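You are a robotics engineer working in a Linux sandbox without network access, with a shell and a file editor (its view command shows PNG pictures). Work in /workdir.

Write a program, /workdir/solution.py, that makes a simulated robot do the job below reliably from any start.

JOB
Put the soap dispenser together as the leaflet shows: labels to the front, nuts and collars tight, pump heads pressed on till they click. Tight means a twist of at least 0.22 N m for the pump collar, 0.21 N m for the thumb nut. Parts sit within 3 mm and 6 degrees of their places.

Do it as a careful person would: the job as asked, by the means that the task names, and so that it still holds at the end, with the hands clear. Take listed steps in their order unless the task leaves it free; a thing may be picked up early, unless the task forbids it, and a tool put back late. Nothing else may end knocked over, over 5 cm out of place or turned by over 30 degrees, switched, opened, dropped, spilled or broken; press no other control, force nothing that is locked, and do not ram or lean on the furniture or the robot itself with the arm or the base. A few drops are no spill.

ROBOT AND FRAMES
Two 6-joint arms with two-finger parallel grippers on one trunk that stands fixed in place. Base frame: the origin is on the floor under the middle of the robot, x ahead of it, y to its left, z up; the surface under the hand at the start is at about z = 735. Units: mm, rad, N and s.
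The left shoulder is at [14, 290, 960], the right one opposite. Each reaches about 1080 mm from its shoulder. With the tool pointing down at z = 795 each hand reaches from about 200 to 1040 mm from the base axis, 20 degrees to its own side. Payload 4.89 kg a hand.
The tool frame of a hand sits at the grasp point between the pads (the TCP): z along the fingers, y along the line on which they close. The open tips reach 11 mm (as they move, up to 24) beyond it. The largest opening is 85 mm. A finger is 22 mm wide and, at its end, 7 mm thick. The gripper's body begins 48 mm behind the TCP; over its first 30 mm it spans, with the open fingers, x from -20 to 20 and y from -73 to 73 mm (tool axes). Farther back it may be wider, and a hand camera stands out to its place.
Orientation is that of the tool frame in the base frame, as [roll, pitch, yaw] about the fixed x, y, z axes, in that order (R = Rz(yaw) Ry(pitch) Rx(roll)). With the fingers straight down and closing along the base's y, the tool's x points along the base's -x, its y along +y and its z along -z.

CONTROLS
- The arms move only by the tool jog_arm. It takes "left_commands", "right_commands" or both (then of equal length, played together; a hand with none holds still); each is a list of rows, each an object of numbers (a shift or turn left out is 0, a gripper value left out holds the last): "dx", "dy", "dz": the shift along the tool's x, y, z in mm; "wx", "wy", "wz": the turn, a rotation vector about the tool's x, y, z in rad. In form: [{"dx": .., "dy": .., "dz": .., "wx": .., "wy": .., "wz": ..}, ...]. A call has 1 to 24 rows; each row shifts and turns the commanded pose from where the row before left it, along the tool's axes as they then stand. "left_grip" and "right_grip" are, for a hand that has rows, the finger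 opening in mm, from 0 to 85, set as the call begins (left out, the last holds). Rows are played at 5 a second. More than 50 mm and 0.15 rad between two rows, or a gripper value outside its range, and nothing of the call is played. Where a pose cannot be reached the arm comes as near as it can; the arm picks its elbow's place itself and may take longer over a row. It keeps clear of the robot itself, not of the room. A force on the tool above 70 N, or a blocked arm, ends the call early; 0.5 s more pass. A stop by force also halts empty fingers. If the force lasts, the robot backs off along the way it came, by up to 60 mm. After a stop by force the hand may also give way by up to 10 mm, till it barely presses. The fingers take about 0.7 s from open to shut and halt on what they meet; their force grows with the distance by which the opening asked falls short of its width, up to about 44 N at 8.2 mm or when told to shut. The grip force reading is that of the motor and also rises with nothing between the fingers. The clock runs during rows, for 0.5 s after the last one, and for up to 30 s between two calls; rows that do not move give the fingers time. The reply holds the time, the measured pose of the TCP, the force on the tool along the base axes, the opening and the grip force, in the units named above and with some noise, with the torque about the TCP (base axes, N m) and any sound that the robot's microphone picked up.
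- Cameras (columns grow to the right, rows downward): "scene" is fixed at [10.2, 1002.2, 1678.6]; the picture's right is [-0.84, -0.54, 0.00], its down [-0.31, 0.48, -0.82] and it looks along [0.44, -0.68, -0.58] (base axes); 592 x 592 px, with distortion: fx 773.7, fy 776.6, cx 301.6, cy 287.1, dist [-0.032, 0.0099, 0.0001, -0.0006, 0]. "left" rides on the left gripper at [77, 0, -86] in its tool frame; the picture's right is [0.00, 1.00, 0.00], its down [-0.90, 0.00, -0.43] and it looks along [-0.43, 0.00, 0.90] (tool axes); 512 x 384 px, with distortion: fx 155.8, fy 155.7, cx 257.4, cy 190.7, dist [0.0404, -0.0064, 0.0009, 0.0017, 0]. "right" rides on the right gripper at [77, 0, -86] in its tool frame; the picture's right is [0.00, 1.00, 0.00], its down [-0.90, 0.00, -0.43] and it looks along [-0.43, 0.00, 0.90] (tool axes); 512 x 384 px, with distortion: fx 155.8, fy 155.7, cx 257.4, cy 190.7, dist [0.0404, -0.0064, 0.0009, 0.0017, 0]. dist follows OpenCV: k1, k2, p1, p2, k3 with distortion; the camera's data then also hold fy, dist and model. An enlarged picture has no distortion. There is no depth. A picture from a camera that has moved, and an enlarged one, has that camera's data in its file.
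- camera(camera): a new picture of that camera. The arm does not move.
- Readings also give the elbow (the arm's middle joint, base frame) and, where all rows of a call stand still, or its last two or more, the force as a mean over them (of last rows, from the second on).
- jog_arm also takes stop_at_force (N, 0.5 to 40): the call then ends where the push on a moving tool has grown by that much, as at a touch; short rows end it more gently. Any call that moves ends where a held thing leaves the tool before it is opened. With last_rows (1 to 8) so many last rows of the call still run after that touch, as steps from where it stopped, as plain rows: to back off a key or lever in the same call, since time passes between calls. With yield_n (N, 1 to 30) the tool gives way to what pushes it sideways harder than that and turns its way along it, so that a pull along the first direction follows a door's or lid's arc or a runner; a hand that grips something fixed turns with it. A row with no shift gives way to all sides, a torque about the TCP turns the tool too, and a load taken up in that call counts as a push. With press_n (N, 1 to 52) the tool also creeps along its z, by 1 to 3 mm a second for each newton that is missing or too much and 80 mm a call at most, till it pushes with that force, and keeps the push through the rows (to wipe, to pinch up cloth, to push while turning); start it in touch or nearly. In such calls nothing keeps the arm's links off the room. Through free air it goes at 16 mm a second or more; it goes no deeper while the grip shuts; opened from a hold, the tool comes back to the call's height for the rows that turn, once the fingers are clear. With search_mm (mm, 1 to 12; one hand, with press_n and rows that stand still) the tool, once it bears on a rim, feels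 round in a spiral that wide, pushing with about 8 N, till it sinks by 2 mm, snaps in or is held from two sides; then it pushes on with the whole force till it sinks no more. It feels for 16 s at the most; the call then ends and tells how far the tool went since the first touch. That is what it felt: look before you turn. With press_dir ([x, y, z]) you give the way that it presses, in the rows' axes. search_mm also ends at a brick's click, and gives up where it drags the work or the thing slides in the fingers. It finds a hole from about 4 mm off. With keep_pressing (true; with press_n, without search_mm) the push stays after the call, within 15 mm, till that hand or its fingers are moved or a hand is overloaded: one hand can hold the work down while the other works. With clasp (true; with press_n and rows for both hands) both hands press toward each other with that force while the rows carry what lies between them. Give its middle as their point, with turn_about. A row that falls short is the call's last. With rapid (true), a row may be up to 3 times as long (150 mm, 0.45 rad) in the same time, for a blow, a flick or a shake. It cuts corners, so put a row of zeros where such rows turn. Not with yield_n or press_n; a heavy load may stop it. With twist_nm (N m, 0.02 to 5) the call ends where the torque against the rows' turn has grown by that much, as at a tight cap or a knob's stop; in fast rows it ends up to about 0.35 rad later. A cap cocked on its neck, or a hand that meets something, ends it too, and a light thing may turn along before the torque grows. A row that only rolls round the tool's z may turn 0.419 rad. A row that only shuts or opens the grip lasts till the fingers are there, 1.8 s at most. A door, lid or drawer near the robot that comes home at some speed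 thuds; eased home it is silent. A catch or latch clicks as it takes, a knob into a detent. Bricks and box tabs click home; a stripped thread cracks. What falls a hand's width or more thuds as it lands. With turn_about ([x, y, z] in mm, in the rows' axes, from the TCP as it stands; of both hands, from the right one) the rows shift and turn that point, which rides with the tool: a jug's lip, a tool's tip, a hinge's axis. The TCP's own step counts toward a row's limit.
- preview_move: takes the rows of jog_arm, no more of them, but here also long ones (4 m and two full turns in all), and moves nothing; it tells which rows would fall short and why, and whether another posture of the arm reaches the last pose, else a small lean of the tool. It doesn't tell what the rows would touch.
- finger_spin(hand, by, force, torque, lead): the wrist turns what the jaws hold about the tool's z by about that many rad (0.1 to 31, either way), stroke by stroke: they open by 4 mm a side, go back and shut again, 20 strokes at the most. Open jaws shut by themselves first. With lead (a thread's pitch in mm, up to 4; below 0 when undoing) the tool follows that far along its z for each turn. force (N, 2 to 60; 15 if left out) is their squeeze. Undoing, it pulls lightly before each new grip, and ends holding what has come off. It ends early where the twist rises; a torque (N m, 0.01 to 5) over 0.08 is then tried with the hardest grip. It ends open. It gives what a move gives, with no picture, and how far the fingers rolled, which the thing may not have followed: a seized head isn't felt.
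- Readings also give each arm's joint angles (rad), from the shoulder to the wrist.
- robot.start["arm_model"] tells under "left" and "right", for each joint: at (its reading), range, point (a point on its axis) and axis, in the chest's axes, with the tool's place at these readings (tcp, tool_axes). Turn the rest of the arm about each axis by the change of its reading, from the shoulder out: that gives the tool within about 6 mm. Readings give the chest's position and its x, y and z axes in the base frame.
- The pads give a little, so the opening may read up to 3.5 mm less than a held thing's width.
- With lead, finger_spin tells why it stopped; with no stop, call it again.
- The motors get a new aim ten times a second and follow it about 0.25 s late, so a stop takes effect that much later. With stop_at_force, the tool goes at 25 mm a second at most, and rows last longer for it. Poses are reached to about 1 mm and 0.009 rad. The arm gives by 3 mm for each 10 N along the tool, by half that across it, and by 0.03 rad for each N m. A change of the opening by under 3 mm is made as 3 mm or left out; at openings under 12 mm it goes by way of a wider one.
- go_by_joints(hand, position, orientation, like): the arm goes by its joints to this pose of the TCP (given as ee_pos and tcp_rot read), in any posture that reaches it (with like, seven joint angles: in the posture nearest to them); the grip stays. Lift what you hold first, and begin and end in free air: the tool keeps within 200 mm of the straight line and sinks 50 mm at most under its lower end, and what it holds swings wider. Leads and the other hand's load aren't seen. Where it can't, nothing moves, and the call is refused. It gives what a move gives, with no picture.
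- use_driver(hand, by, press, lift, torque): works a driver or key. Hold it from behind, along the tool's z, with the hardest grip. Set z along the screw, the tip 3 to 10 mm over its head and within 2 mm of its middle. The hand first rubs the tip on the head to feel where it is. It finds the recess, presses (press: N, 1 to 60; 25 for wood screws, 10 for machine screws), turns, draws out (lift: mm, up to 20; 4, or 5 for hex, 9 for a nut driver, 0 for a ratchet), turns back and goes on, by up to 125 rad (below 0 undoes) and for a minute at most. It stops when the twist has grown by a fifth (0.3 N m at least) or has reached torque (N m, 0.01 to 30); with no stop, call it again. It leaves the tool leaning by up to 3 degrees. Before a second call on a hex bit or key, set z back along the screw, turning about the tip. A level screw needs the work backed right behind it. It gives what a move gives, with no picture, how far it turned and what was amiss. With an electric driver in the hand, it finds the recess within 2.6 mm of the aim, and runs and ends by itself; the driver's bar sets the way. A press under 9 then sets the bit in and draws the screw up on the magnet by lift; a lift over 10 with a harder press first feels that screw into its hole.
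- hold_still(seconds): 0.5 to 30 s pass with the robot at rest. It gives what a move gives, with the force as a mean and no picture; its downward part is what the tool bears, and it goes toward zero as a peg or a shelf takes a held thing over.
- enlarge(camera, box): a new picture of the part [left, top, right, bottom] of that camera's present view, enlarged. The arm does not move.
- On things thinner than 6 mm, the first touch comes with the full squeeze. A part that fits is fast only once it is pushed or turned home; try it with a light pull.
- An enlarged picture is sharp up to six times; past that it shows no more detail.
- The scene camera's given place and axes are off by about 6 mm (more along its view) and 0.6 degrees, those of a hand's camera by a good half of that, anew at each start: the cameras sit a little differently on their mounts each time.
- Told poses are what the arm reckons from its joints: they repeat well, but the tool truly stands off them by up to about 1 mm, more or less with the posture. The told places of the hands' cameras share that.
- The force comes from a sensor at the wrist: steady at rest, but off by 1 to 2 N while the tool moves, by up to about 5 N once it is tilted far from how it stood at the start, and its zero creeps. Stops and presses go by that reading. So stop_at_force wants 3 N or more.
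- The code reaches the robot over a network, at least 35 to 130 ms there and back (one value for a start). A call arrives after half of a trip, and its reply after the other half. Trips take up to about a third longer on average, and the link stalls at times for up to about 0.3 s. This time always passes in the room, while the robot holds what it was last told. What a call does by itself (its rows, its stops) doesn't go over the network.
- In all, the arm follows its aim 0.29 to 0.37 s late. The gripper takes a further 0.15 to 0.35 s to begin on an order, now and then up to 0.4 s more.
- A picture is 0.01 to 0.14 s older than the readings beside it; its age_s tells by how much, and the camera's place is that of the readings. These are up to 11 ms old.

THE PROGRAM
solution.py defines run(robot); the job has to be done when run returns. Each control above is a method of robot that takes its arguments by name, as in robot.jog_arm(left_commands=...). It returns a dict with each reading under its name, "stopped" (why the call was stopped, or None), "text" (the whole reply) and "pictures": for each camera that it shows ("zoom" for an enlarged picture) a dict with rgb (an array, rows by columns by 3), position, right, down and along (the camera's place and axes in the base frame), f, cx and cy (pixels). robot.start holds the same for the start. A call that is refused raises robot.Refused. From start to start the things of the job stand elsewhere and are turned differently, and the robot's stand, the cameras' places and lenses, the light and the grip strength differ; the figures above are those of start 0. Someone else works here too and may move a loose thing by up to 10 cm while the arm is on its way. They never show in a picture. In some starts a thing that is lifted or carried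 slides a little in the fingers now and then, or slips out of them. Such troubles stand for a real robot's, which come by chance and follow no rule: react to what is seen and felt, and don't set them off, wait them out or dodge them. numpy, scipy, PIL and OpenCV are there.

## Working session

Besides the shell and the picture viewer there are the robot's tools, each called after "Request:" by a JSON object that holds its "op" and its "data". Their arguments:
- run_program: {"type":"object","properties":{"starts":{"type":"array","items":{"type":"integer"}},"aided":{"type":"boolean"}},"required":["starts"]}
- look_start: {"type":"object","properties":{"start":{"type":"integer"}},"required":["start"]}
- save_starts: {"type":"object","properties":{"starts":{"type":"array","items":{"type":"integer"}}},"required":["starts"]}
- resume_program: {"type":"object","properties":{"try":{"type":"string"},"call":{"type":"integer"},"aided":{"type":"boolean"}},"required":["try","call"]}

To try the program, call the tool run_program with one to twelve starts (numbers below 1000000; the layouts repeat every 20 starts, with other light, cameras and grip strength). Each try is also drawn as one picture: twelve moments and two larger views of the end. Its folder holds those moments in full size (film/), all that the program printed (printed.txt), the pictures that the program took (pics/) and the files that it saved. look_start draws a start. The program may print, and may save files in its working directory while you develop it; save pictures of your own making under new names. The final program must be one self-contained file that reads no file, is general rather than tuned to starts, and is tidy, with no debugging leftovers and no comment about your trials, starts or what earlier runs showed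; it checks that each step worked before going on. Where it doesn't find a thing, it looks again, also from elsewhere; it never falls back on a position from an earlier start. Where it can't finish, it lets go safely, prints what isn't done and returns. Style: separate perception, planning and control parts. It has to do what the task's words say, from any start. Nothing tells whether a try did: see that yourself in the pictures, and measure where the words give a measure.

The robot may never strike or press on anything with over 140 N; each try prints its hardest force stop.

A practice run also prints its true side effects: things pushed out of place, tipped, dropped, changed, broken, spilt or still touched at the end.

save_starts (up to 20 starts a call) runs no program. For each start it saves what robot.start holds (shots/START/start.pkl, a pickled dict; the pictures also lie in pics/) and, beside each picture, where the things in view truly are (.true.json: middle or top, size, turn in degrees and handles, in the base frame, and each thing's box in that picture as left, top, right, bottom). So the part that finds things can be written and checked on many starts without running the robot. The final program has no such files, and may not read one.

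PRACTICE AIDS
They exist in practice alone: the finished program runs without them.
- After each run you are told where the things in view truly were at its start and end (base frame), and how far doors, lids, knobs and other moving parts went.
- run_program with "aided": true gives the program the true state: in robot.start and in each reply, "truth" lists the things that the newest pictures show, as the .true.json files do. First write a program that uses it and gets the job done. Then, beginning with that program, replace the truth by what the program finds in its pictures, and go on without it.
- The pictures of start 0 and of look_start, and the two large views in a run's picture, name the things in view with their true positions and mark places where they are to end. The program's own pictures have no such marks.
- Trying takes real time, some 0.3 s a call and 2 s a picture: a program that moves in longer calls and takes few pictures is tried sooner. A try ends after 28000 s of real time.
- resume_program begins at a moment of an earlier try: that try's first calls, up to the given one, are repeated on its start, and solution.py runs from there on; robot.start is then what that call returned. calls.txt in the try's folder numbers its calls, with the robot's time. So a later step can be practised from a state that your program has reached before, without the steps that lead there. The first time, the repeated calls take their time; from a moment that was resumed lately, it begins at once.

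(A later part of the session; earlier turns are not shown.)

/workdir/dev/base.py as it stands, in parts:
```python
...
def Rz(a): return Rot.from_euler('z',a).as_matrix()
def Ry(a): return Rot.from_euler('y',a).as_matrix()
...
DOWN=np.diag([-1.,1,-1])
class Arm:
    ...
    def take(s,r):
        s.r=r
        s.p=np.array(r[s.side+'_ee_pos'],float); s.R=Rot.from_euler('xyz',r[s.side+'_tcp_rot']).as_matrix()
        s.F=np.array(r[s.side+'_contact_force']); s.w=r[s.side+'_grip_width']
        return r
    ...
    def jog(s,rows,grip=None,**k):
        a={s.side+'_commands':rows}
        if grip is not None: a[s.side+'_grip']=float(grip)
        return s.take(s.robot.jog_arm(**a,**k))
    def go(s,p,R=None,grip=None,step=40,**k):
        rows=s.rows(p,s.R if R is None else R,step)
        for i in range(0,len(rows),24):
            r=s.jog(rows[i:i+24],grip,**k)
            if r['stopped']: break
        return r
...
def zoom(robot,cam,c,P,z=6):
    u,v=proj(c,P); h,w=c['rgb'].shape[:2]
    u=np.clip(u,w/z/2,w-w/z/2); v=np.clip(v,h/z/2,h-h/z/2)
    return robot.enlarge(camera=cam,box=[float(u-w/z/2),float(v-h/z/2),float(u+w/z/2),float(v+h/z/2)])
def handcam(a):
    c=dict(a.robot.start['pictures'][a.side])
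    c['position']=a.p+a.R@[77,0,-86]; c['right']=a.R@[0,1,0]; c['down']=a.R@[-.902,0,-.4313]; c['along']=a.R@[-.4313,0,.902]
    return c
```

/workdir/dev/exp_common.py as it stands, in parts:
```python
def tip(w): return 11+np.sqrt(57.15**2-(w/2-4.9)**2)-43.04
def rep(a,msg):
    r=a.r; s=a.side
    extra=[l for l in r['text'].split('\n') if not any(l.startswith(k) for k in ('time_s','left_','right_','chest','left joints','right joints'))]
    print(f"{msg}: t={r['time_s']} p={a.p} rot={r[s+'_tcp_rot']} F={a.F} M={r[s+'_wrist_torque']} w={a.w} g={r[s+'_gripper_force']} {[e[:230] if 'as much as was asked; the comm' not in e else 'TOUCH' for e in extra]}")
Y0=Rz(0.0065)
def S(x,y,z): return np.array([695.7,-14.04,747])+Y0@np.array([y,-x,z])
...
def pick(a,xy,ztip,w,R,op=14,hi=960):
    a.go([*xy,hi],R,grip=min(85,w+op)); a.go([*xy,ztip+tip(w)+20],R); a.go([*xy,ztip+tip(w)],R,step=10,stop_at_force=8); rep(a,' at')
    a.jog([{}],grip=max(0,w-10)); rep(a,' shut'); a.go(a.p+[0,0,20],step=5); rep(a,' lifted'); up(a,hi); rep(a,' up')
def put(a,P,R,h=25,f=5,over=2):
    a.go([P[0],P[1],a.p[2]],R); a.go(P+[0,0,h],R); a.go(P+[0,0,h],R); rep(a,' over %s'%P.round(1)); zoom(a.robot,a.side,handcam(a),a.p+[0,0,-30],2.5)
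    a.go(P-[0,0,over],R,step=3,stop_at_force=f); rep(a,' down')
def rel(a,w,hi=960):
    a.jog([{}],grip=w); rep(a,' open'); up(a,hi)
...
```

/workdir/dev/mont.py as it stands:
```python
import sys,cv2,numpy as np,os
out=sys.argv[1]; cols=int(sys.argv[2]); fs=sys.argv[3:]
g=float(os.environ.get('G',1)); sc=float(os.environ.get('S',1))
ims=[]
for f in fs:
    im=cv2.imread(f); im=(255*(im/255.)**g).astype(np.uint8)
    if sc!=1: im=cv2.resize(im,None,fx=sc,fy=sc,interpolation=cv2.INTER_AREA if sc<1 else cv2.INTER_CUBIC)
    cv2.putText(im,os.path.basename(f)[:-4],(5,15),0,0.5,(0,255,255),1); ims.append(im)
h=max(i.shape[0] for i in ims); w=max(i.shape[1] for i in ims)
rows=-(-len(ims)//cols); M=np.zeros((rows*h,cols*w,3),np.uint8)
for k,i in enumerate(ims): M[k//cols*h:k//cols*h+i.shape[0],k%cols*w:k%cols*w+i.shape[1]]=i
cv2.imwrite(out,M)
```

```bash
cd /workdir; cut -c1-420 runs/008_start5/printed.txt | grep -v "^ up\|^ at\|^ open\|^ lifted\|^\.\.\."; tail -1 runs/008_start5/calls.txt
```

```text
NUT
 shut: t=188.5 p=[548.  324.9 776.9] rot=[3.136, 0.002, -3.133] F=[-0.4 -0.7  0.2] M=[0.07, -0.03, 0.0] w=28.1 g=32.5 []
 over [694.8 121.  898.9]: t=197.2 p=[695.3 120.4 923.4] rot=[-3.14, -0.005, -3.14] F=[ 0.1 -0.8 -0.9] M=[0.12, 0.03, -0.01] w=28.1 g=32.7 []
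 down: t=199.5 p=[695.1 121.  907.1] rot=[-3.141, -0.004, -3.136] F=[-0.3 -0.6 -0.3] M=[0.06, 0.07, 0.01] w=28.1 g=32.7 ['TOUCH']
spin 94: t=264.5 p=[694.4 120.8 903.4] rot=[-3.14, 0.002, 0.178] F=[0.1 0.  0.1] M=[0.01, 0.03, 0.0] w=42.1 g=0.1 ['fingers rolled: 18.675', 'strokes: 7']

spin 93: t=327.6 p=[694.6 121.  901.4] rot=[-3.14, 0.002, 0.176] F=[ 0.1 -0.6 -0.7] M=[0.08, 0.03, -0.01] w=42.1 g=0.0 ['fingers rolled: 15.708', 'strokes: 6']

spin 56: t=362.3 p=[695.  121.3 901.3] rot=[-3.134, 0.005, 2.585] F=[-0.4  0.  -0.7] M=[0.01, -0.05, -0.02] w=42.4 g=0.1 ['fingers rolled: 3.56', 'strokes: 4', 'stopped: the twist at the wrist rose to the torque asked for']

[{'name': 'dispenser stand', 'centre': [691.0, -14.0, 816.0], 'size': [304.0, 94.0, 138.0], 'yaw': -90.0, 'tilt': 0, 'foot_top_z': [747.0, 885.0]}]
NUT
 shut: t=369.9 p=[561.  236.2 776.2] rot=[-3.136, 0.004, -3.138] F=[ 0.  -0.3  0. ] M=[-0.02, 0.01, -0.02] w=28.1 g=31.5 []
 over [ 696.6 -149.   898.9]: t=378.4 p=[ 695.9 -149.   921.7] rot=[-3.138, 0.0, -1.333] F=[-0.3 -0.1 -0.8] M=[0.03, -0.03, -0.02] w=28.1 g=31.8 []
 down: t=380.6 p=[ 696.8 -149.7  906.5] rot=[-3.138, -0.002, -1.333] F=[ 0.3 -0.2 -0.3] M=[-0.06, 0.02, -0.02] w=28.1 g=31.4 ['TOUCH']
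turn: t=383.3 p=[ 697.2 -148.2  905.5] rot=[-3.138, 0.0, 0.944] F=[-0.7 -0.2  0. ] M=[0.0, -0.05, 0.01] w=28.1 g=31.9 []
  open: t=384.9 p=[ 697.1 -148.5  905.6] rot=[-3.138, 0.0, 0.944] F=[ 0.1 -0.3 -0.3] M=[0.05, 0.02, -0.02] w=35.9 g=0.1 []
turn: t=391.9 p=[ 696.4 -149.   905. ] rot=[3.14, 0.0, 0.946] F=[-2.8 -0.7  0.6] M=[-0.02, -0.05, 0.0] w=27.6 g=32.3 []
  open: t=393.2 p=[ 696.5 -149.   905. ] rot=[3.14, 0.0, 0.946] F=[-0.6  0.2  0.2] M=[-0.01, -0.07, -0.03] w=36.9 g=0.0 []
turn: t=400.1 p=[ 696.7 -148.9  903.7] rot=[-3.142, 0.0, 0.944] F=[ 0.  -0.2 -0.2] M=[0.04, -0.01, 0.01] w=27.3 g=32.1 []
  open: t=401.4 p=[ 696.7 -148.9  903.8] rot=[-3.142, 0.0, 0.944] F=[ 0.  -0.4 -0.2] M=[0.06, 0.01, -0.02] w=36.4 g=0.1 []
turn: t=408.2 p=[ 696.7 -149.3  903. ] rot=[3.141, 0.0, 0.942] F=[-3.2 -1.3  0.6] M=[-0.03, -0.15, 0.0] w=28.1 g=34.4 []
  open: t=409.9 p=[ 697.2 -148.7  902.9] rot=[3.142, 0.0, 0.946] F=[-0.6 -0.3  0.5] M=[0.05, -0.08, -0.02] w=35.9 g=0.1 []
turn: t=416.7 p=[ 696.3 -149.3  901.8] rot=[-3.142, 0.005, 0.944] F=[-2.7 -1.  -0.2] M=[-0.08, -0.07, 0.0] w=27.6 g=31.7 []
  open: t=418.0 p=[ 697.1 -148.6  901.7] rot=[-3.142, 0.005, 0.943] F=[-0.1  0.5  0. ] M=[-0.07, -0.01, -0.03] w=36.9 g=0.0 []
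turn: t=425.0 p=[ 696.8 -149.2  901. ] rot=[3.142, 0.002, 0.944] F=[-0.2  0.2  3.1] M=[-0.04, -0.03, 0.01] w=27.6 g=32.8 []
  open: t=426.3 p=[ 696.8 -149.2  901. ] rot=[3.142, 0.002, 0.944] F=[-0.4  0.7  0.2] M=[-0.1, -0.04, -0.01] w=36.9 g=0.0 []
turn: t=433.0 p=[ 696.5 -149.3  899.6] rot=[3.142, -0.002, 0.942] F=[-0.2  0.3  0.2] M=[0.0, 0.01, 0.02] w=28.1 g=34.1 []
  open: t=434.6 p=[ 696.5 -149.3  899.6] rot=[3.142, -0.002, 0.942] F=[-0.1  0.1  0.2] M=[-0.02, -0.01, -0.02] w=35.9 g=0.1 []
turn: t=441.5 p=[ 696.5 -148.9  899. ] rot=[3.136, 0.0, 0.943] F=[-1.1  0.6 -0.1] M=[-0.03, -0.06, -0.01] w=27.3 g=31.9 []
  open: t=443.0 p=[ 696.5 -149.   899. ] rot=[-3.138, -0.002, 0.943] F=[-0.3  0.3  0.1] M=[-0.04, -0.04, -0.02] w=36.4 g=0.0 []
turn: t=449.7 p=[ 696.4 -149.4  898. ] rot=[3.14, 0.002, 0.939] F=[-3.2 -1.   0.1] M=[0.02, -0.06, 0.01] w=27.6 g=33.9 []
  open: t=451.0 p=[ 697.2 -148.5  897.8] rot=[3.14, 0.002, 0.947] F=[-0.2 -0.1 -0.4] M=[0.02, 0.0, -0.02] w=36.9 g=0.1 []
turn: t=457.0 p=[ 696.7 -148.8  897.3] rot=[3.142, 0.002, 2.789] F=[-0.8  0.5  0.2] M=[-0.04, -0.01, -0.16] w=27.3 g=32.3 ['stopped in row 7 (left hand): the torque grew by the amount asked; the commanded pose is now the measured one']
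hold: t=458.6 p=[ 696.7 -148.8  897.3] rot=[-3.14, 0.002, 2.792] F=[-0.3 -0.3 -0.3] M=[0.09, -0.15, -0.14] w=27.3 g=31.8 []
[{'name': 'dispenser stand', 'centre': [691.0, -14.0, 816.0], 'size': [304.0, 94.0, 138.0], 'yaw': -90.0, 'tilt': 0, 'foot_top_z': [747.0, 885.0]}]
181 461.1 s enlarge
```

```bash
cd /workdir; G=0.7 python3 dev/mont.py viz/a.png 4 runs/008_start5/pics/*zoom.png; cat dev/base.py dev/exp_common.py > solution.py; cat >> solution.py <<'E'
def run(robot):
    t0=time.time()
    L=Arm(robot,'left'); R=Arm(robot,'right'); D=Y0@DOWN
    L.go(S(135,0,122.5+5+tip(28)),D,grip=40); L.jog([{}]); L.take(robot.hold_still(seconds=.5)); rep(L,'zero'); L.jog([{}],grip=0);  L.take(robot.hold_still(seconds=.5)); rep(L,'shut')
    for i in range(14):
        L.jog([dict(wz=.03),{},{},{}]); rep(L,'step')
        if abs(L.r['left_wrist_torque'][2])>.55: break
    rel(L,38); L.go([500,400,1000],DOWN); print(time.time()-t0)
    for xy,x in (((732.3,-239.1),-78),((732.8,-314.1),0),((733.3,-389.1),78)):
        print('PUMP'); pick(R,xy,751+122.5,14,D,hi=1050); put(R,S(x,0,26+122.5+tip(14)),D,h=45); rel(R,26,1000)
    R.go([500,-400,1000],DOWN); print(time.time()-t0)
    print('COLLAR'); pick(L,(633.7,283.5),747+3,34,D,hi=1000); put(L,S(-78,0,129.5+3+tip(34)),Rz(2.2)@D,h=56); print(time.time()-t0)
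    for i in range(20):
        L.jog([dict(wz=.4,dz=3*.4/6.283)]*10,twist_nm=.12); rep(L,'turn')
        if L.r['stopped']: break
        L.jog([{}],grip=42); L.jog([dict(wz=-.4)]*10); L.jog([{}],grip=31)
    print(time.time()-t0)
    L.jog([{}],grip=0)
    for i in range(14):
        L.jog([dict(wz=.04),{},{},{}]); rep(L,'step')
        if abs(L.r['left_wrist_torque'][2])>.45: break
    rel(L,44,1000); L.go(S(-78,-120,200),Ry(-.8)@DOWN); r=zoom(robot,'left',handcam(L),S(-100,0,140),4); L.go([500,400,1000],DOWN); print(time.time()-t0)
    print('HEAD'); pick(R,(647.9,-314.6),747+10,26,D,hi=1000); put(R,S(-78,0,168+10+tip(26)),D,h=20,over=6)
    for i in range(16):
        R.jog([dict(dz=1.2)]); rep(R,'press')
        if R.F[2]>48: break
    rel(R,38,1000); R.go(S(-78,-120,200),Ry(-.8)@DOWN); r=zoom(robot,'right',handcam(R),S(-78,0,160),4); print([t for t in r['truth'] if t['centre'][2]>850])
    print(time.time()-t0)
E
```

```text
(no output)
```

View /workdir/viz/a.png

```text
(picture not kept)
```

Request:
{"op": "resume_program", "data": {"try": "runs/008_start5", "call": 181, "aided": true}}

```text
start 5: the program crashed; ended at 509 s after 31 calls; force stops 0; side effects: sd pump0 is still touched; picture: runs/009_start5/film.png
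truly, at the start (base frame, mm): dispenser stand middle [691.0, -14.0, 816.0], turned -90.0 degrees; green dispenser bottle middle [699.0, 280.0, 813.0], turned -15.0 degrees; dip pump middle [732.0, -239.0, 828.0], turned -90.0 degrees; green name tag middle [553.0, -390.0, 764.0], turned -90.0 degrees; orange dispenser bottle middle [738.0, 356.0, 813.0], turned 2.0 degrees; dip pump middle [733.0, -314.0, 828.0], turned -90.0 degrees; orange name tag middle [552.0, -240.0, 764.0], turned -90.0 degrees; purple dispenser bottle middle [725.0, 199.0, 813.0], turned -90.0 degrees; dip pump middle [733.0, -389.0, 828.0], turned -90.0 degrees; purple name tag middle [553.0, -315.0, 764.0], turned -90.0 degrees; lock bar middle [551.0, -15.0, 759.0], turned -90.0 degrees; pump collar middle [634.0, 284.0, 757.0], turned -90.0 degrees; pump head middle [632.0, -239.0, 758.0], turned -90.0 degrees; pump collar middle [648.0, 381.0, 757.0], turned -5.0 degrees; pump head middle [632.0, -314.0, 758.0], turned -90.0 degrees; pump collar middle [654.0, 188.0, 757.0], turned 134.0 degrees
truly, at the end (base frame, mm): dispenser stand middle [691.0, -14.0, 816.0], turned -90.0 degrees; green dispenser bottle middle [695.0, 64.0, 825.0], turned -89.0 degrees; dip pump middle [695.0, 65.0, 895.0], turned -90.0 degrees; green name tag middle [657.0, 64.0, 776.0], turned -89.0 degrees; orange dispenser bottle middle [697.0, -14.0, 825.0], turned -90.0 degrees; dip pump middle [733.0, -314.0, 828.0], turned -90.0 degrees; orange name tag middle [657.0, -14.0, 776.0], turned -89.0 degrees; purple dispenser bottle middle [696.0, -92.0, 825.0], turned -90.0 degrees; dip pump middle [733.0, -389.0, 828.0], turned -90.0 degrees; purple name tag middle [658.0, -92.0, 776.0], turned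 -90.0 degrees; lock bar middle [697.0, -14.0, 867.0], turned -90.0 degrees; pump collar middle [634.0, 284.0, 757.0], turned -90.0 degrees; pump head middle [632.0, -239.0, 758.0], turned -90.0 degrees; pump collar middle [648.0, 381.0, 757.0], turned -5.0 degrees; pump head middle [632.0, -314.0, 758.0], turned -90.0 degrees; pump collar middle [654.0, 188.0, 757.0], turned 134.0 degrees
 w=28.1 g=36.4 []
step: t=479.8 p=[ 696.4 -148.9  899.3] rot=[3.138, 0.002, 2.883] F=[-1.6  1.3  0.4] M=[-0.02, -0.1, 0.18] w=27.6 g=36.8 []
step: t=481.3 p=[ 696.4 -148.9  899.3] rot=[3.138, 0.002, 2.852] F=[-0.6  0.  -0.2] M=[-0.2, -0.15, 0.02] w=27.6 g=36.4 []
step: t=482.8 p=[ 696.5 -148.9  899.3] rot=[3.138, 0.004, 2.826] F=[-0.9  0.8 -0.1] M=[-0.21, -0.07, 0.1] w=27.6 g=37.0 []
step: t=484.3 p=[ 696.5 -148.9  899.3] rot=[3.138, 0.004, 2.794] F=[-0.5  1.2 -0.3] M=[-0.31, -0.01, -0.04] w=27.3 g=36.6 []
step: t=485.8 p=[ 696.5 -148.9  899.3] rot=[3.138, 0.004, 2.765] F=[-0.1  0.9 -0.1] M=[-0.06, 0.08, 0.13] w=27.3 g=36.6 []
step: t=487.3 p=[ 696.5 -148.9  899.3] rot=[3.138, 0.003, 2.734] F=[-0.2  0.5 -0.4] M=[-0.25, 0.03, 0.17] w=27.3 g=36.9 []
 open: t=488.6 p=[ 696.5 -148.9  899.3] rot=[3.138, 0.003, 2.733] F=[-0.1  0.6 -0.1] M=[-0.09, 0.0, -0.03] w=38.5 g=0.1 []
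54.900540828704834
PUMP
 at: t=500.4 p=[ 732.3 -239.5  899.2] rot=[-3.136, -0.003, -3.133] F=[ 0.3  0.1 -0.1] M=[-0.02, 0.05, 0.0] w=28.1 g=0.0 []
 shut: t=501.9 p=[ 732.2 -239.5  899.2] rot=[-3.136, -0.003, -3.133] F=[0.4 0.2 0.4] M=[-0.04, 0.07, -0.01] w=14.0 g=32.2 []
 lifted: t=503.4 p=[ 732.6 -239.1  918.7] rot=[-3.136, -0.003, -3.133] F=[ 0.2 -0.5 -0.5] M=[0.06, 0.04, -0.01] w=14.0 g=32.8 []
 up: t=504.9 p=[ 732.1 -239.5 1049.9] rot=[-3.136, -0.005, -3.133] F=[ 0.3  0.  -0.5] M=[0.0, 0.05, 0.0] w=14.0 g=32.9 []
 over [695.2  64.  920.6]: t=509.4 p=[694.6  64.2 966.4] rot=[3.14, 0.0, -3.135] F=[ 0.6  0.  -0.6] M=[0.0, 0.1, 0.01] w=14.0 g=32.3 []
Traceback (most recent call last):
  File "solution.py", line 72, in run
    print('PUMP'); pick(R,xy,751+122.5,14,D,hi=1050); put(R,S(x,0,26+122.5+tip(14)),D,h=45); rel(R,26,1000)
                                                      ~~~^^^^^^^^^^^^^^^^^^^^^^^^^^^^^^^^^^
  File "solution.py", line 57, in put
    a.go([P[0],P[1],a.p[2]],R); a.go(P+[0,0,h],R); a.go(P+[0,0,h],R); rep(a,' over %s'%P.round(1)); zoom(a.robot,a.side,handcam(a),a.p+[0,0,-30],2.5)
                                                                                                                        ~~~~~~~^^^
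  File "solution.py", line 42, in handcam
    c=dict(a.robot.start['pictures'][a.side])
           ~~~~~~~~~~~~~~~~~~~~~~~~~^^^^^^^^
KeyError: 'right'
```

```bash
cd /workdir; sed 's/rot=[^F]*//' runs/009_start5/printed.txt | cut -c1-220 | grep -v "^ up\|^ at\|^ open\|^\.\.\." | head -75; tail -1 runs/009_start5/calls.txt
```

```text
zero: t=464.0 p=[ 696.4 -148.9  899.4] F=[-0.3 -0.1  0.2] M=[0.01, -0.03, -0.01] w=41.1 g=0.0 []
shut: t=466.4 p=[ 696.4 -149.   899.5] F=[-0.7  0.5  0.8] M=[-0.32, 0.09, 0.11] w=27.6 g=37.1 []
step: t=467.9 p=[ 696.5 -149.   899.4] F=[ 0.5 -0.6  0.2] M=[0.03, -0.07, 0.27] w=27.6 g=36.6 []
step: t=469.4 p=[ 696.5 -149.   899.4] F=[-0.7  0.5  0.3] M=[-0.29, -0.01, 0.29] w=27.6 g=37.2 []
step: t=470.9 p=[ 696.5 -149.   899.4] F=[ 0.  -0.6 -0.2] M=[0.14, -0.15, 0.19] w=28.1 g=36.7 []
step: t=472.3 p=[ 696.5 -149.   899.4] F=[-1.2  0.6  0.4] M=[-0.02, -0.07, 0.34] w=28.1 g=37.1 []
step: t=473.8 p=[ 696.5 -149.   899.4] F=[-0.9  0.6  0. ] M=[-0.22, -0.03, 0.22] w=28.1 g=36.6 []
step: t=475.3 p=[ 696.5 -149.   899.3] F=[-0.4  0.   0.2] M=[0.2, -0.12, 0.16] w=28.1 g=36.8 []
step: t=476.8 p=[ 696.5 -149.   899.3] F=[-0.4  0.1  0. ] M=[0.11, -0.15, 0.16] w=28.1 g=36.6 []
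step: t=478.3 p=[ 696.5 -149.   899.3] F=[-0.7  0.7  0.2] M=[-0.23, -0.18, 0.07] w=28.1 g=36.4 []
step: t=479.8 p=[ 696.4 -148.9  899.3] F=[-1.6  1.3  0.4] M=[-0.02, -0.1, 0.18] w=27.6 g=36.8 []
step: t=481.3 p=[ 696.4 -148.9  899.3] F=[-0.6  0.  -0.2] M=[-0.2, -0.15, 0.02] w=27.6 g=36.4 []
step: t=482.8 p=[ 696.5 -148.9  899.3] F=[-0.9  0.8 -0.1] M=[-0.21, -0.07, 0.1] w=27.6 g=37.0 []
step: t=484.3 p=[ 696.5 -148.9  899.3] F=[-0.5  1.2 -0.3] M=[-0.31, -0.01, -0.04] w=27.3 g=36.6 []
step: t=485.8 p=[ 696.5 -148.9  899.3] F=[-0.1  0.9 -0.1] M=[-0.06, 0.08, 0.13] w=27.3 g=36.6 []
step: t=487.3 p=[ 696.5 -148.9  899.3] F=[-0.2  0.5 -0.4] M=[-0.25, 0.03, 0.17] w=27.3 g=36.9 []
54.900540828704834
PUMP
 shut: t=501.9 p=[ 732.2 -239.5  899.2] F=[0.4 0.2 0.4] M=[-0.04, 0.07, -0.01] w=14.0 g=32.2 []
 lifted: t=503.4 p=[ 732.6 -239.1  918.7] F=[ 0.2 -0.5 -0.5] M=[0.06, 0.04, -0.01] w=14.0 g=32.8 []
 over [695.2  64.  920.6]: t=509.4 p=[694.6  64.2 966.4] F=[ 0.6  0.  -0.6] M=[0.0, 0.1, 0.01] w=14.0 g=32.3 []
Traceback (most recent call last):
  File "solution.py", line 72, in run
    print('PUMP'); pick(R,xy,751+122.5,14,D,hi=1050); put(R,S(x,0,26+122.5+tip(14)),D,h=45); rel(R,26,1000)
                                                      ~~~^^^^^^^^^^^^^^^^^^^^^^^^^^^^^^^^^^
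  File "solution.py", line 57, in put
    a.go([P[0],P[1],a.p[2]],R); a.go(P+[0,0,h],R); a.go(P+[0,0,h],R); rep(a,' over %s'%P.round(1)); zoom(a.robot,a.side,handcam(a),a.p+[0,0,-30],2.5)
                                                                                                                        ~~~~~~~^^^
  File "solution.py", line 42, in handcam
    c=dict(a.robot.start['pictures'][a.side])
           ~~~~~~~~~~~~~~~~~~~~~~~~~^^^^^^^^
KeyError: 'right'
212 509.4 s jog_arm
```

```bash
cd /workdir; sed -i "s/    c=dict(a.robot.start\['pictures'\]\[a.side\])/    c=dict(f=155.8,cx=257.4,cy=190.7,dist=[.0404,-.0064],rgb=np.zeros((384,512)))/" dev/base.py; cat dev/base.py dev/exp_common.py > solution.py; cat >> solution.py <<'E'
def run(robot):
    t0=time.time()
    L=Arm(robot,'left'); R=Arm(robot,'right'); D=Y0@DOWN
    def st(m):
        ms=[L.r['left_wrist_torque'][2]]+[L.take(robot.hold_still(seconds=.5))['left_wrist_torque'][2] for k in range(3)]
        r=robot.camera(camera='left'); print(m,round(np.degrees(L.r['left_tcp_rot'][2]),1),ms,L.F,L.w,[(t['yaw'],t['foot_top_z']) for t in r['truth'] if 'nut' in t['name'] and t['centre'][1]>0],bool(L.r['stopped']))
    L.go(S(-135,0,220),Rz(1.5)@D,grip=40);L.go(S(-135,0,122.5+2+tip(28)),Rz(1.5)@D,grip=40); L.jog([{}]); st('zero'); print(L.r['text'][:700]); L.jog([{}],grip=0); st('shut')
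    for i in range(4):
        L.jog([dict(wz=.04),{},{},{}]); st('step')
    for i in range(6):
        L.jog([dict(wz=-.1)]*2+[{},{},{}]); st('back')
    for i in range(16):
        L.jog([dict(wz=.05)]*2+[{},{},{}]); st('fwd')
    rel(L,38)
    print('.'*2500)
E
```

```text
(no output)
```

Request:
{"op": "resume_program", "data": {"try": "runs/008_start5", "call": 181, "aided": true}}

```text
start 5: the program ran to its end; ended at 609 s after 144 calls; force stops 0; side effects: none; picture: runs/010_start5/film.png
truly, at the start (base frame, mm): dispenser stand middle [691.0, -14.0, 816.0], turned -90.0 degrees; green dispenser bottle middle [699.0, 280.0, 813.0], turned -15.0 degrees; dip pump middle [732.0, -239.0, 828.0], turned -90.0 degrees; green name tag middle [553.0, -390.0, 764.0], turned -90.0 degrees; orange dispenser bottle middle [738.0, 356.0, 813.0], turned 2.0 degrees; dip pump middle [733.0, -314.0, 828.0], turned -90.0 degrees; orange name tag middle [552.0, -240.0, 764.0], turned -90.0 degrees; purple dispenser bottle middle [725.0, 199.0, 813.0], turned -90.0 degrees; dip pump middle [733.0, -389.0, 828.0], turned -90.0 degrees; purple name tag middle [553.0, -315.0, 764.0], turned -90.0 degrees; lock bar middle [551.0, -15.0, 759.0], turned -90.0 degrees; pump collar middle [634.0, 284.0, 757.0], turned -90.0 degrees; pump head middle [632.0, -239.0, 758.0], turned -90.0 degrees; pump collar middle [648.0, 381.0, 757.0], turned -5.0 degrees; pump head middle [632.0, -314.0, 758.0], turned -90.0 degrees; pump collar middle [654.0, 188.0, 757.0], turned 134.0 degrees
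truly, at the end (base frame, mm): dispenser stand middle [691.0, -14.0, 816.0], turned -90.0 degrees; green dispenser bottle middle [695.0, 64.0, 825.0], turned -89.0 degrees; dip pump middle [732.0, -239.0, 828.0], turned -90.0 degrees; green name tag middle [657.0, 64.0, 776.0], turned -89.0 degrees; orange dispenser bottle middle [696.0, -14.0, 825.0], turned -90.0 degrees; dip pump middle [733.0, -314.0, 828.0], turned -90.0 degrees; orange name tag middle [657.0, -14.0, 776.0], turned -89.0 degrees; purple dispenser bottle middle [696.0, -92.0, 825.0], turned -90.0 degrees; dip pump middle [733.0, -389.0, 828.0], turned -90.0 degrees; purple name tag middle [657.0, -92.0, 776.0], turned -90.0 degrees; lock bar middle [697.0, -14.0, 867.0], turned -90.0 degrees; pump collar middle [634.0, 284.0, 757.0], turned -90.0 degrees; pump head middle [632.0, -239.0, 758.0], turned -90.0 degrees; pump collar middle [648.0, 381.0, 757.0], turned -5.0 degrees; pump head middle [632.0, -314.0, 758.0], turned -90.0 degrees; pump collar middle [654.0, 188.0, 757.0], turned 134.0 degrees
.........................................................................................................................................................................................................................................................................................................................................................................................................................................................................................................................................................................................................................................................................................................................................................................................................................................................................................................................................................................................................................................................................................................................................................................................................................................................................................................................................................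..........................................................................................................................................................................................................................................................................................................................................................................................................................................................................................................................................................................................................................................................................................................................................................................................................................................................................................................................................................................................................................................................................................................................................................................................................................................
```

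```bash
cd /workdir; cat runs/010_start5/printed.txt | cut -c1-220 | grep -v "^\.\.\." | head -75
```

```text
zero -93.8 [-0.03, -0.03, -0.03, -0.03] [-0.3  0.3  0.4] 41.1 [] False
time_s: 468.9
left_ee_pos: [694.8, 121.4, 895.1]
left_tcp_rot: [3.138, -0.004, -1.637]
left_contact_force: [-0.3, 0.3, 0.4]
left_mean force: [-0.29, 0.24, 0.16]
left_wrist_torque: [-0.05, 0.0, -0.03]
left_grip_width: 41.1
left_gripper_force: 0.1
left_joint angles: [0.246, 0.595, 0.0, 1.438, 2.03, 1.567, 1.752]
left_elbow: [288.9, 354.9, 1312.1]
right_ee_pos: [449.1, -419.2, 999.8]
right_tcp_rot: [-3.142, 0.0, 3.141]
right_contact_force: [-0.2, -0.2, -0.3]
right_mean force: [-0.05, -0.05, -0.09]
right_wrist_torque: [0.02, -0.02, -0.01]
right_grip_width: 55.9
right_gripper_force: 0.0
right_joint angles: [-0.351, -0.248, 0.0, 2.157, 1.909, 1.571, -0.349]
right_elbow: [-36.0, -378.0, 1371.9]
che
shut -93.5 [0.04, 0.04, 0.06, 0.1] [0.4 0.1 0.9] 27.3 [] False
step -95.5 [0.48, 0.26, 0.22, 0.21] [-0.4  1.1  0.7] 27.6 [] False
step -97.8 [0.34, 0.21, 0.17, 0.15] [ 1.5  0.4 -0.2] 27.6 [] False
step -100.1 [0.29, 0.24, 0.27, 0.18] [-1.2  0.   1. ] 27.6 [] False
step -102.4 [0.31, 0.2, 0.12, 0.13] [-1.   0.3  0.6] 28.1 [] False
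back -91.4 [-0.33, -0.15, -0.09, -0.06] [-1.9  0.8 -0.4] 26.8 [] False
back -80.1 [-0.27, -0.16, -0.11, -0.08] [-0.6  0.1 -0.8] 27.3 [] False
back -68.7 [0.01, -0.07, -0.08, -0.07] [-2.5 -0.6 -0.1] 27.3 [] False
back -57.2 [-0.03, -0.04, -0.04, -0.05] [-0.8  0.2 -0.1] 27.3 [] False
back -45.7 [-0.02, -0.02, -0.02, -0.02] [-1.   0.5 -0.1] 27.3 [] False
back -34.2 [-0.03, -0.03, -0.04, -0.03] [-0.8  0.4 -0.3] 27.3 [] False
fwd -39.7 [-0.02, -0.02, -0.02, -0.02] [-0.5  0.6  0.1] 27.3 [] False
fwd -45.5 [0.0, -0.01, -0.01, -0.02] [-0.8  0.3 -0.4] 27.3 [] False
fwd -51.0 [-0.01, -0.01, -0.01, -0.01] [-0.8  0.7  0.4] 27.3 [] False
fwd -57.1 [-0.02, -0.03, -0.04, -0.03] [-0.6  0.1 -0.2] 27.3 [] False
fwd -62.4 [-0.03, -0.03, -0.03, -0.03] [-0.8  0.5 -0.1] 27.3 [] False
fwd -68.3 [-0.07, -0.08, -0.06, 0.04] [ 1.   1.2 -0.2] 27.3 [] False
fwd -74.2 [-0.06, -0.03, 0.06, 0.01] [ 0.7  0.6 -1.2] 26.8 [] False
fwd -79.6 [0.17, 0.15, 0.04, 0.02] [ 0.2 -0.1 -1.4] 26.8 [] False
fwd -85.4 [0.33, 0.17, 0.07, 0.12] [-2.4  0.8  0. ] 26.8 [] False
fwd -90.8 [0.34, 0.24, 0.24, 0.12] [ 0.9 -0.5 -1.3] 27.3 [] False
fwd -96.4 [0.38, 0.31, 0.25, 0.2] [-2.6  0.1 -0.2] 27.3 [] False
fwd -102.4 [0.33, 0.18, 0.19, 0.13] [ 1.3 -2.4 -0.2] 27.6 [] False
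fwd -108.2 [0.29, 0.16, 0.13, 0.16] [2.8 1.9 0.1] 28.1 [] False
fwd -114.2 [0.13, 0.06, 0.03, -0.04] [-2.  -1.7  0.4] 27.6 [] False
fwd -119.7 [0.12, 0.07, 0.08, 0.0] [ 2.9  2.1 -1.5] 27.3 [] False
fwd -125.1 [0.42, 0.17, 0.13, 0.17] [-3.1  1.2  0.4] 27.3 [] False
 open: t=608.0 p=[694.7 121.2 895.9] rot=[-3.14, -0.002, -2.192] F=[-0.9  0.1 -0.2] M=[0.0, -0.14, 0.0] w=38.0 g=0.1 []
```

```bash
cd /workdir; cat dev/base.py dev/exp_common.py > solution.py; cat >> solution.py <<'E'
def run(robot):
    t0=time.time()
    L=Arm(robot,'left'); R=Arm(robot,'right'); D=Y0@DOWN
    L.go([500,400,1000],DOWN); print(time.time()-t0)
    for xy,x in (((732.3,-239.1),-78),((732.8,-314.1),0)):
        print('PUMP'); pick(R,xy,751+122.5,14,D,hi=1050); put(R,S(x,0,26+122.5+tip(14)),D,h=45); rel(R,26,1000)
    R.go([500,-400,1000],DOWN); print(time.time()-t0)
    print('COLLAR'); pick(L,(633.7,283.5),747+3,34,D,hi=1000); put(L,S(-78,0,129.5+3+tip(34)),Rz(2.2)@D,h=56); print(time.time()-t0)
    for i in range(20):
        L.jog([dict(wz=.4,dz=3*.4/6.283)]*10,twist_nm=.12); rep(L,'turn')
        if L.r['stopped']: break
        L.jog([{}],grip=42); L.jog([dict(wz=-.4)]*10); L.jog([{}],grip=31)
    print(time.time()-t0)
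    L.jog([{}],grip=0)
    for i in range(14):
        L.jog([dict(wz=.05)]); rep(L,'step')
    rel(L,44,1000); L.go(S(-78,-120,200),Ry(-.8)@DOWN); r=zoom(robot,'left',handcam(L),S(-100,0,140),4); L.go([500,400,1000],DOWN); print(time.time()-t0)
    print('HEAD'); pick(R,(647.9,-314.6),747+10,26,D,hi=1000); put(R,S(-78,0,168+10+tip(26)),D,h=20,over=6)
    R.jog([{}],grip=0)
    for i in range(12):
        R.jog([dict(dz=1.5)]); rep(R,'press')
        if R.F[2]>48: break
    rel(R,38,1000); R.go(S(-78,-120,200),Ry(-.8)@DOWN); r=zoom(robot,'right',handcam(R),S(-78,0,160),4); r=robot.camera(camera='right')
    for t in r['truth']:
        if t['centre'][2]>840: print(t)
    print(time.time()-t0)
    print('.'*2500)
E
```

```text
(no output)
```

Request:
{"op": "resume_program", "data": {"try": "runs/008_start5", "call": 181, "aided": true}}

```text
start 5: the program ran to its end; ended at 626 s after 105 calls; force stops 0; side effects: none; picture: runs/011_start5/film.png
truly, at the start (base frame, mm): dispenser stand middle [691.0, -14.0, 816.0], turned -90.0 degrees; green dispenser bottle middle [699.0, 280.0, 813.0], turned -15.0 degrees; dip pump middle [732.0, -239.0, 828.0], turned -90.0 degrees; green name tag middle [553.0, -390.0, 764.0], turned -90.0 degrees; orange dispenser bottle middle [738.0, 356.0, 813.0], turned 2.0 degrees; dip pump middle [733.0, -314.0, 828.0], turned -90.0 degrees; orange name tag middle [552.0, -240.0, 764.0], turned -90.0 degrees; purple dispenser bottle middle [725.0, 199.0, 813.0], turned -90.0 degrees; dip pump middle [733.0, -389.0, 828.0], turned -90.0 degrees; purple name tag middle [553.0, -315.0, 764.0], turned -90.0 degrees; lock bar middle [551.0, -15.0, 759.0], turned -90.0 degrees; pump collar middle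 [634.0, 284.0, 757.0], turned -90.0 degrees; pump head middle [632.0, -239.0, 758.0], turned -90.0 degrees; pump collar middle [648.0, 381.0, 757.0], turned -5.0 degrees; pump head middle [632.0, -314.0, 758.0], turned -90.0 degrees; pump collar middle [654.0, 188.0, 757.0], turned 134.0 degrees
truly, at the end (base frame, mm): dispenser stand middle [691.0, -14.0, 816.0], turned -90.0 degrees; green dispenser bottle middle [696.0, 65.0, 825.0], turned -90.0 degrees; dip pump middle [696.0, 65.0, 851.0], turned -93.0 degrees; green name tag middle [657.0, 64.0, 776.0], turned -89.0 degrees; orange dispenser bottle middle [696.0, -14.0, 825.0], turned -90.0 degrees; dip pump middle [695.0, -14.0, 851.0], turned -90.0 degrees; orange name tag middle [657.0, -14.0, 776.0], turned -89.0 degrees; purple dispenser bottle middle [696.0, -92.0, 825.0], turned -90.0 degrees; dip pump middle [733.0, -389.0, 828.0], turned -90.0 degrees; purple name tag middle [658.0, -92.0, 776.0], turned -90.0 degrees; lock bar middle [697.0, -14.0, 867.0], turned -90.0 degrees; pump collar middle [696.0, 65.0, 888.0], turned 31.0 degrees; pump head middle [632.0, -239.0, 758.0], turned -90.0 degrees; pump collar middle [648.0, 381.0, 757.0], turned -5.0 degrees; pump head middle [681.0, 65.0, 932.0], turned -90.0 degrees; pump collar middle [654.0, 188.0, 757.0], turned 134.0 degrees
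................................................................................................................................................................................................................................................................................................................................................................................................................................................................................................................................................................................................................................................................................................................................................................................................................................................................................................................................................................................................................................................................................................................................................................................................................................................................................................................................................................................................................................................................................................................................................................................................................................................................................................................................................................................................................................................................................................................................................................................................................................................................................................................................................................................................................................................................................................................................................................................................................................................................................................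...................................................................................................
```

```bash
cd /workdir; sed 's/rot=[^F]*//' runs/011_start5/printed.txt | cut -c1-220 | grep -v "^ up\|^ at\|^ open\|^ lifted\|^\.\.\." | head -75; G=0.7 python3 dev/mont.py viz/a.png 3 runs/011_start5/pics/*zoom.png;
```

```text
1.9583656787872314
PUMP
 shut: t=470.5 p=[ 732.5 -238.8  897.9] F=[-0.1 -0.1  0.2] M=[0.05, 0.0, 0.01] w=14.0 g=32.4 []
 over [695.2  64.  920.6]: t=478.0 p=[695.5  63.  965.7] F=[ 0.3 -0.2  0. ] M=[0.04, 0.05, 0.01] w=14.0 g=32.3 []
 down: t=482.2 p=[695.3  64.9 921. ] F=[-0.1 -0.3  0.7] M=[0.05, -0.01, 0.0] w=14.0 g=31.7 ['TOUCH']
PUMP
 shut: t=491.9 p=[ 733.2 -314.3  898.8] F=[ 0.1 -0.6  0.5] M=[0.09, 0.02, -0.01] w=14.0 g=34.2 []
 over [695.7 -14.  920.6]: t=499.4 p=[695.2 -14.4 965.5] F=[ 0.5 -0.5 -0.2] M=[0.07, 0.08, 0.0] w=14.0 g=35.2 []
 down: t=503.5 p=[695.7 -14.5 922. ] F=[ 0.7 -0.2  0.6] M=[0.05, 0.1, 0.01] w=14.0 g=34.4 ['TOUCH']
42.89267611503601
COLLAR
 shut: t=517.0 p=[633.  282.9 773.7] F=[-0.6  0.4 -0.3] M=[-0.04, -0.07, -0.01] w=33.5 g=30.7 []
 over [695.2  64.  903.3]: t=526.4 p=[695.1  64.4 959.6] F=[-0.7  0.7 -0.2] M=[-0.11, -0.08, -0.02] w=33.5 g=30.9 []
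 down: t=530.9 p=[695.9  63.9 913.1] F=[-0.7  0.5  0.7] M=[-0.14, -0.03, -0.01] w=33.3 g=29.0 ['TOUCH']
65.25371766090393
turn: t=533.6 p=[695.3  64.1 911.5] F=[-0.2  1.1 -0.1] M=[-0.16, -0.06, 0.0] w=33.3 g=29.5 []
turn: t=542.6 p=[695.7  63.9 909.6] F=[ 0.5 -0.1  0.1] M=[-0.18, -0.13, 0.03] w=32.8 g=17.4 []
turn: t=551.1 p=[695.6  63.9 907.2] F=[-0.5  0.6 -0.1] M=[-0.08, -0.05, 0.01] w=33.5 g=16.9 []
turn: t=559.4 p=[695.5  64.3 905.2] F=[-0.3  0.5  0.1] M=[-0.05, -0.03, 0.02] w=33.3 g=16.9 []
turn: t=567.2 p=[695.4  64.1 903.8] F=[-0.6  0.6  0. ] M=[-0.06, -0.06, -0.06] w=33.5 g=18.5 ['stopped in row 9 (left hand): the torque grew by the amount asked; the commanded pose is now the measured one']
139.8099753856659
step: t=569.2 p=[695.5  64.1 903.9] F=[-0.5  0.5  0.1] M=[-0.05, -0.05, 0.01] w=33.5 g=35.6 []
step: t=570.1 p=[695.5  64.1 903.9] F=[-0.4  0.5  0.4] M=[-0.03, -0.02, 0.03] w=33.5 g=35.6 []
step: t=571.0 p=[695.5  64.1 903.8] F=[-1.   0.1  0. ] M=[0.02, -0.13, 0.09] w=33.5 g=35.9 []
step: t=571.8 p=[695.5  64.1 903.8] F=[-0.7  0.4  0.2] M=[-0.04, -0.07, 0.22] w=33.5 g=35.6 []
step: t=572.7 p=[695.5  64.1 903.8] F=[-0.2 -0.1  0. ] M=[0.03, -0.03, 0.26] w=33.3 g=34.5 []
step: t=573.6 p=[695.5  64.1 903.8] F=[-0.5  0.2 -0.1] M=[-0.01, -0.06, 0.16] w=33.3 g=34.7 []
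step: t=574.5 p=[695.5  64.1 903.8] F=[-0.2  0.   0. ] M=[0.03, -0.03, 0.08] w=32.8 g=34.0 []
step: t=575.4 p=[695.5  64.2 903.9] F=[-0.7  0.   0.1] M=[-0.02, -0.08, 0.36] w=32.8 g=33.0 []
step: t=576.3 p=[695.5  64.2 903.8] F=[-0.7 -0.1  0.3] M=[0.0, -0.08, 0.47] w=32.5 g=32.9 []
step: t=577.2 p=[695.5  64.2 903.8] F=[-0.5  0.1  0.1] M=[-0.02, -0.03, 0.55] w=32.5 g=32.8 []
step: t=578.1 p=[695.5  64.2 903.8] F=[-0.7  0.4  0.3] M=[-0.07, -0.08, 0.65] w=32.5 g=32.3 []
step: t=579.0 p=[695.5  64.3 903.8] F=[-0.5  0.1  0.1] M=[-0.03, -0.02, 0.72] w=32.8 g=32.8 []
step: t=579.9 p=[695.5  64.3 903.8] F=[-0.1  0.4  0.1] M=[-0.05, 0.02, 0.6] w=32.8 g=34.4 []
step: t=580.8 p=[695.6  64.3 903.8] F=[-0.5 -0.1  0.4] M=[0.01, -0.06, 0.54] w=33.3 g=35.1 []
191.07028222084045
HEAD
 shut: t=597.4 p=[ 647.2 -314.6  781.7] F=[-0.1 -0.4  0.2] M=[0.05, -0.02, 0.0] w=26.0 g=32.9 []
 over [695.2  64.  949.5]: t=606.7 p=[695.1  63.9 968.7] F=[ 0.3 -0.3 -0.2] M=[0.04, 0.04, 0.0] w=26.0 g=32.9 []
 down: t=608.6 p=[695.3  64.6 958.1] F=[ 0.2 -0.3  0. ] M=[0.01, 0.03, 0.0] w=26.0 g=32.7 ['TOUCH']
press: t=610.4 p=[695.4  64.6 958.1] F=[ 0.4 -0.4  1.7] M=[0.01, 0.07, -0.01] w=26.0 g=32.6 []
press: t=611.3 p=[695.4  64.5 958.1] F=[ 0.1 -0.7  4.2] M=[0.02, 0.03, -0.01] w=26.0 g=32.9 []
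press: t=612.2 p=[695.5  64.5 958. ] F=[-0.2 -0.9  7.6] M=[0.02, 0.04, 0.0] w=26.0 g=33.0 []
press: t=613.1 p=[695.6  64.5 957.7] F=[-0.3 -1.2  9.3] M=[0.04, 0.05, 0.0] w=26.0 g=33.1 []
press: t=614.0 p=[695.7  64.4 957.3] F=[-0.2 -1.  10.5] M=[-0.01, 0.09, 0.01] w=26.0 g=33.2 []
press: t=614.9 p=[695.8  64.5 956.1] F=[-0.3 -1.  11.9] M=[-0.04, 0.11, 0.01] w=26.0 g=33.5 []
press: t=615.7 p=[695.5  64.3 955.8] F=[ 0.2 -0.6 14.2] M=[0.03, 0.06, -0.01] w=26.0 g=32.9 []
press: t=616.6 p=[695.8  64.4 955.7] F=[-0.9 -1.3 16.6] M=[-0.04, 0.1, 0.01] w=26.0 g=33.3 []
press: t=617.5 p=[695.7  64.4 955.6] F=[-1.6 -1.4 18.6] M=[-0.06, 0.1, 0.01] w=26.0 g=32.8 []
press: t=618.4 p=[695.4  64.6 955.2] F=[ 0.1 -2.1 20.9] M=[-0.06, 0.04, -0.01] w=26.0 g=33.2 []
press: t=619.3 p=[695.8  64.4 954.8] F=[-0.7 -1.5 23.1] M=[0.01, 0.06, -0.01] w=26.0 g=33.3 []
press: t=620.2 p=[696.1  64.5 954.8] F=[-1.7 -2.5 25.6] M=[-0.06, 0.13, 0.01] w=26.0 g=33.3 []
{'name': 'dip pump', 'centre': [696.0, 65.0, 851.0], 'size': [24.0, 23.0, 154.0], 'yaw': -93.0, 'tilt': 0, 'foot_top_z': [774.0, 928.0]}
{'name': 'dip pump', 'centre': [695.0, -14.0, 851.0], 'size': [24.0, 23.0, 154.0], 'yaw': -90.0, 'tilt': 0, 'foot_top_z': [774.0, 928.0]}
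{'name': 'lock bar', 'centre': [697.0, -14.0, 867.0], 'size': [300.0, 40.0, 5.0], 'yaw': -90.0, 'tilt': 0, 'foot_top_z': [865.0, 870.0]}
{'name': 'pump collar', 'centre': [696.0, 65.0, 888.0], 'size': [34.0, 34.0, 20.0], 'yaw': 31.0, 'tilt': 0, 'foot_top_z': [878.0, 898.0]}
{'name': 'pump head', 'centre': [681.0, 65.0, 932.0], 'size': [26.0, 56.0, 23.0], 'yaw': -90.0, 'tilt': 0, 'foot_top_z': [920.0, 943.0]}
249.94329237937927
```

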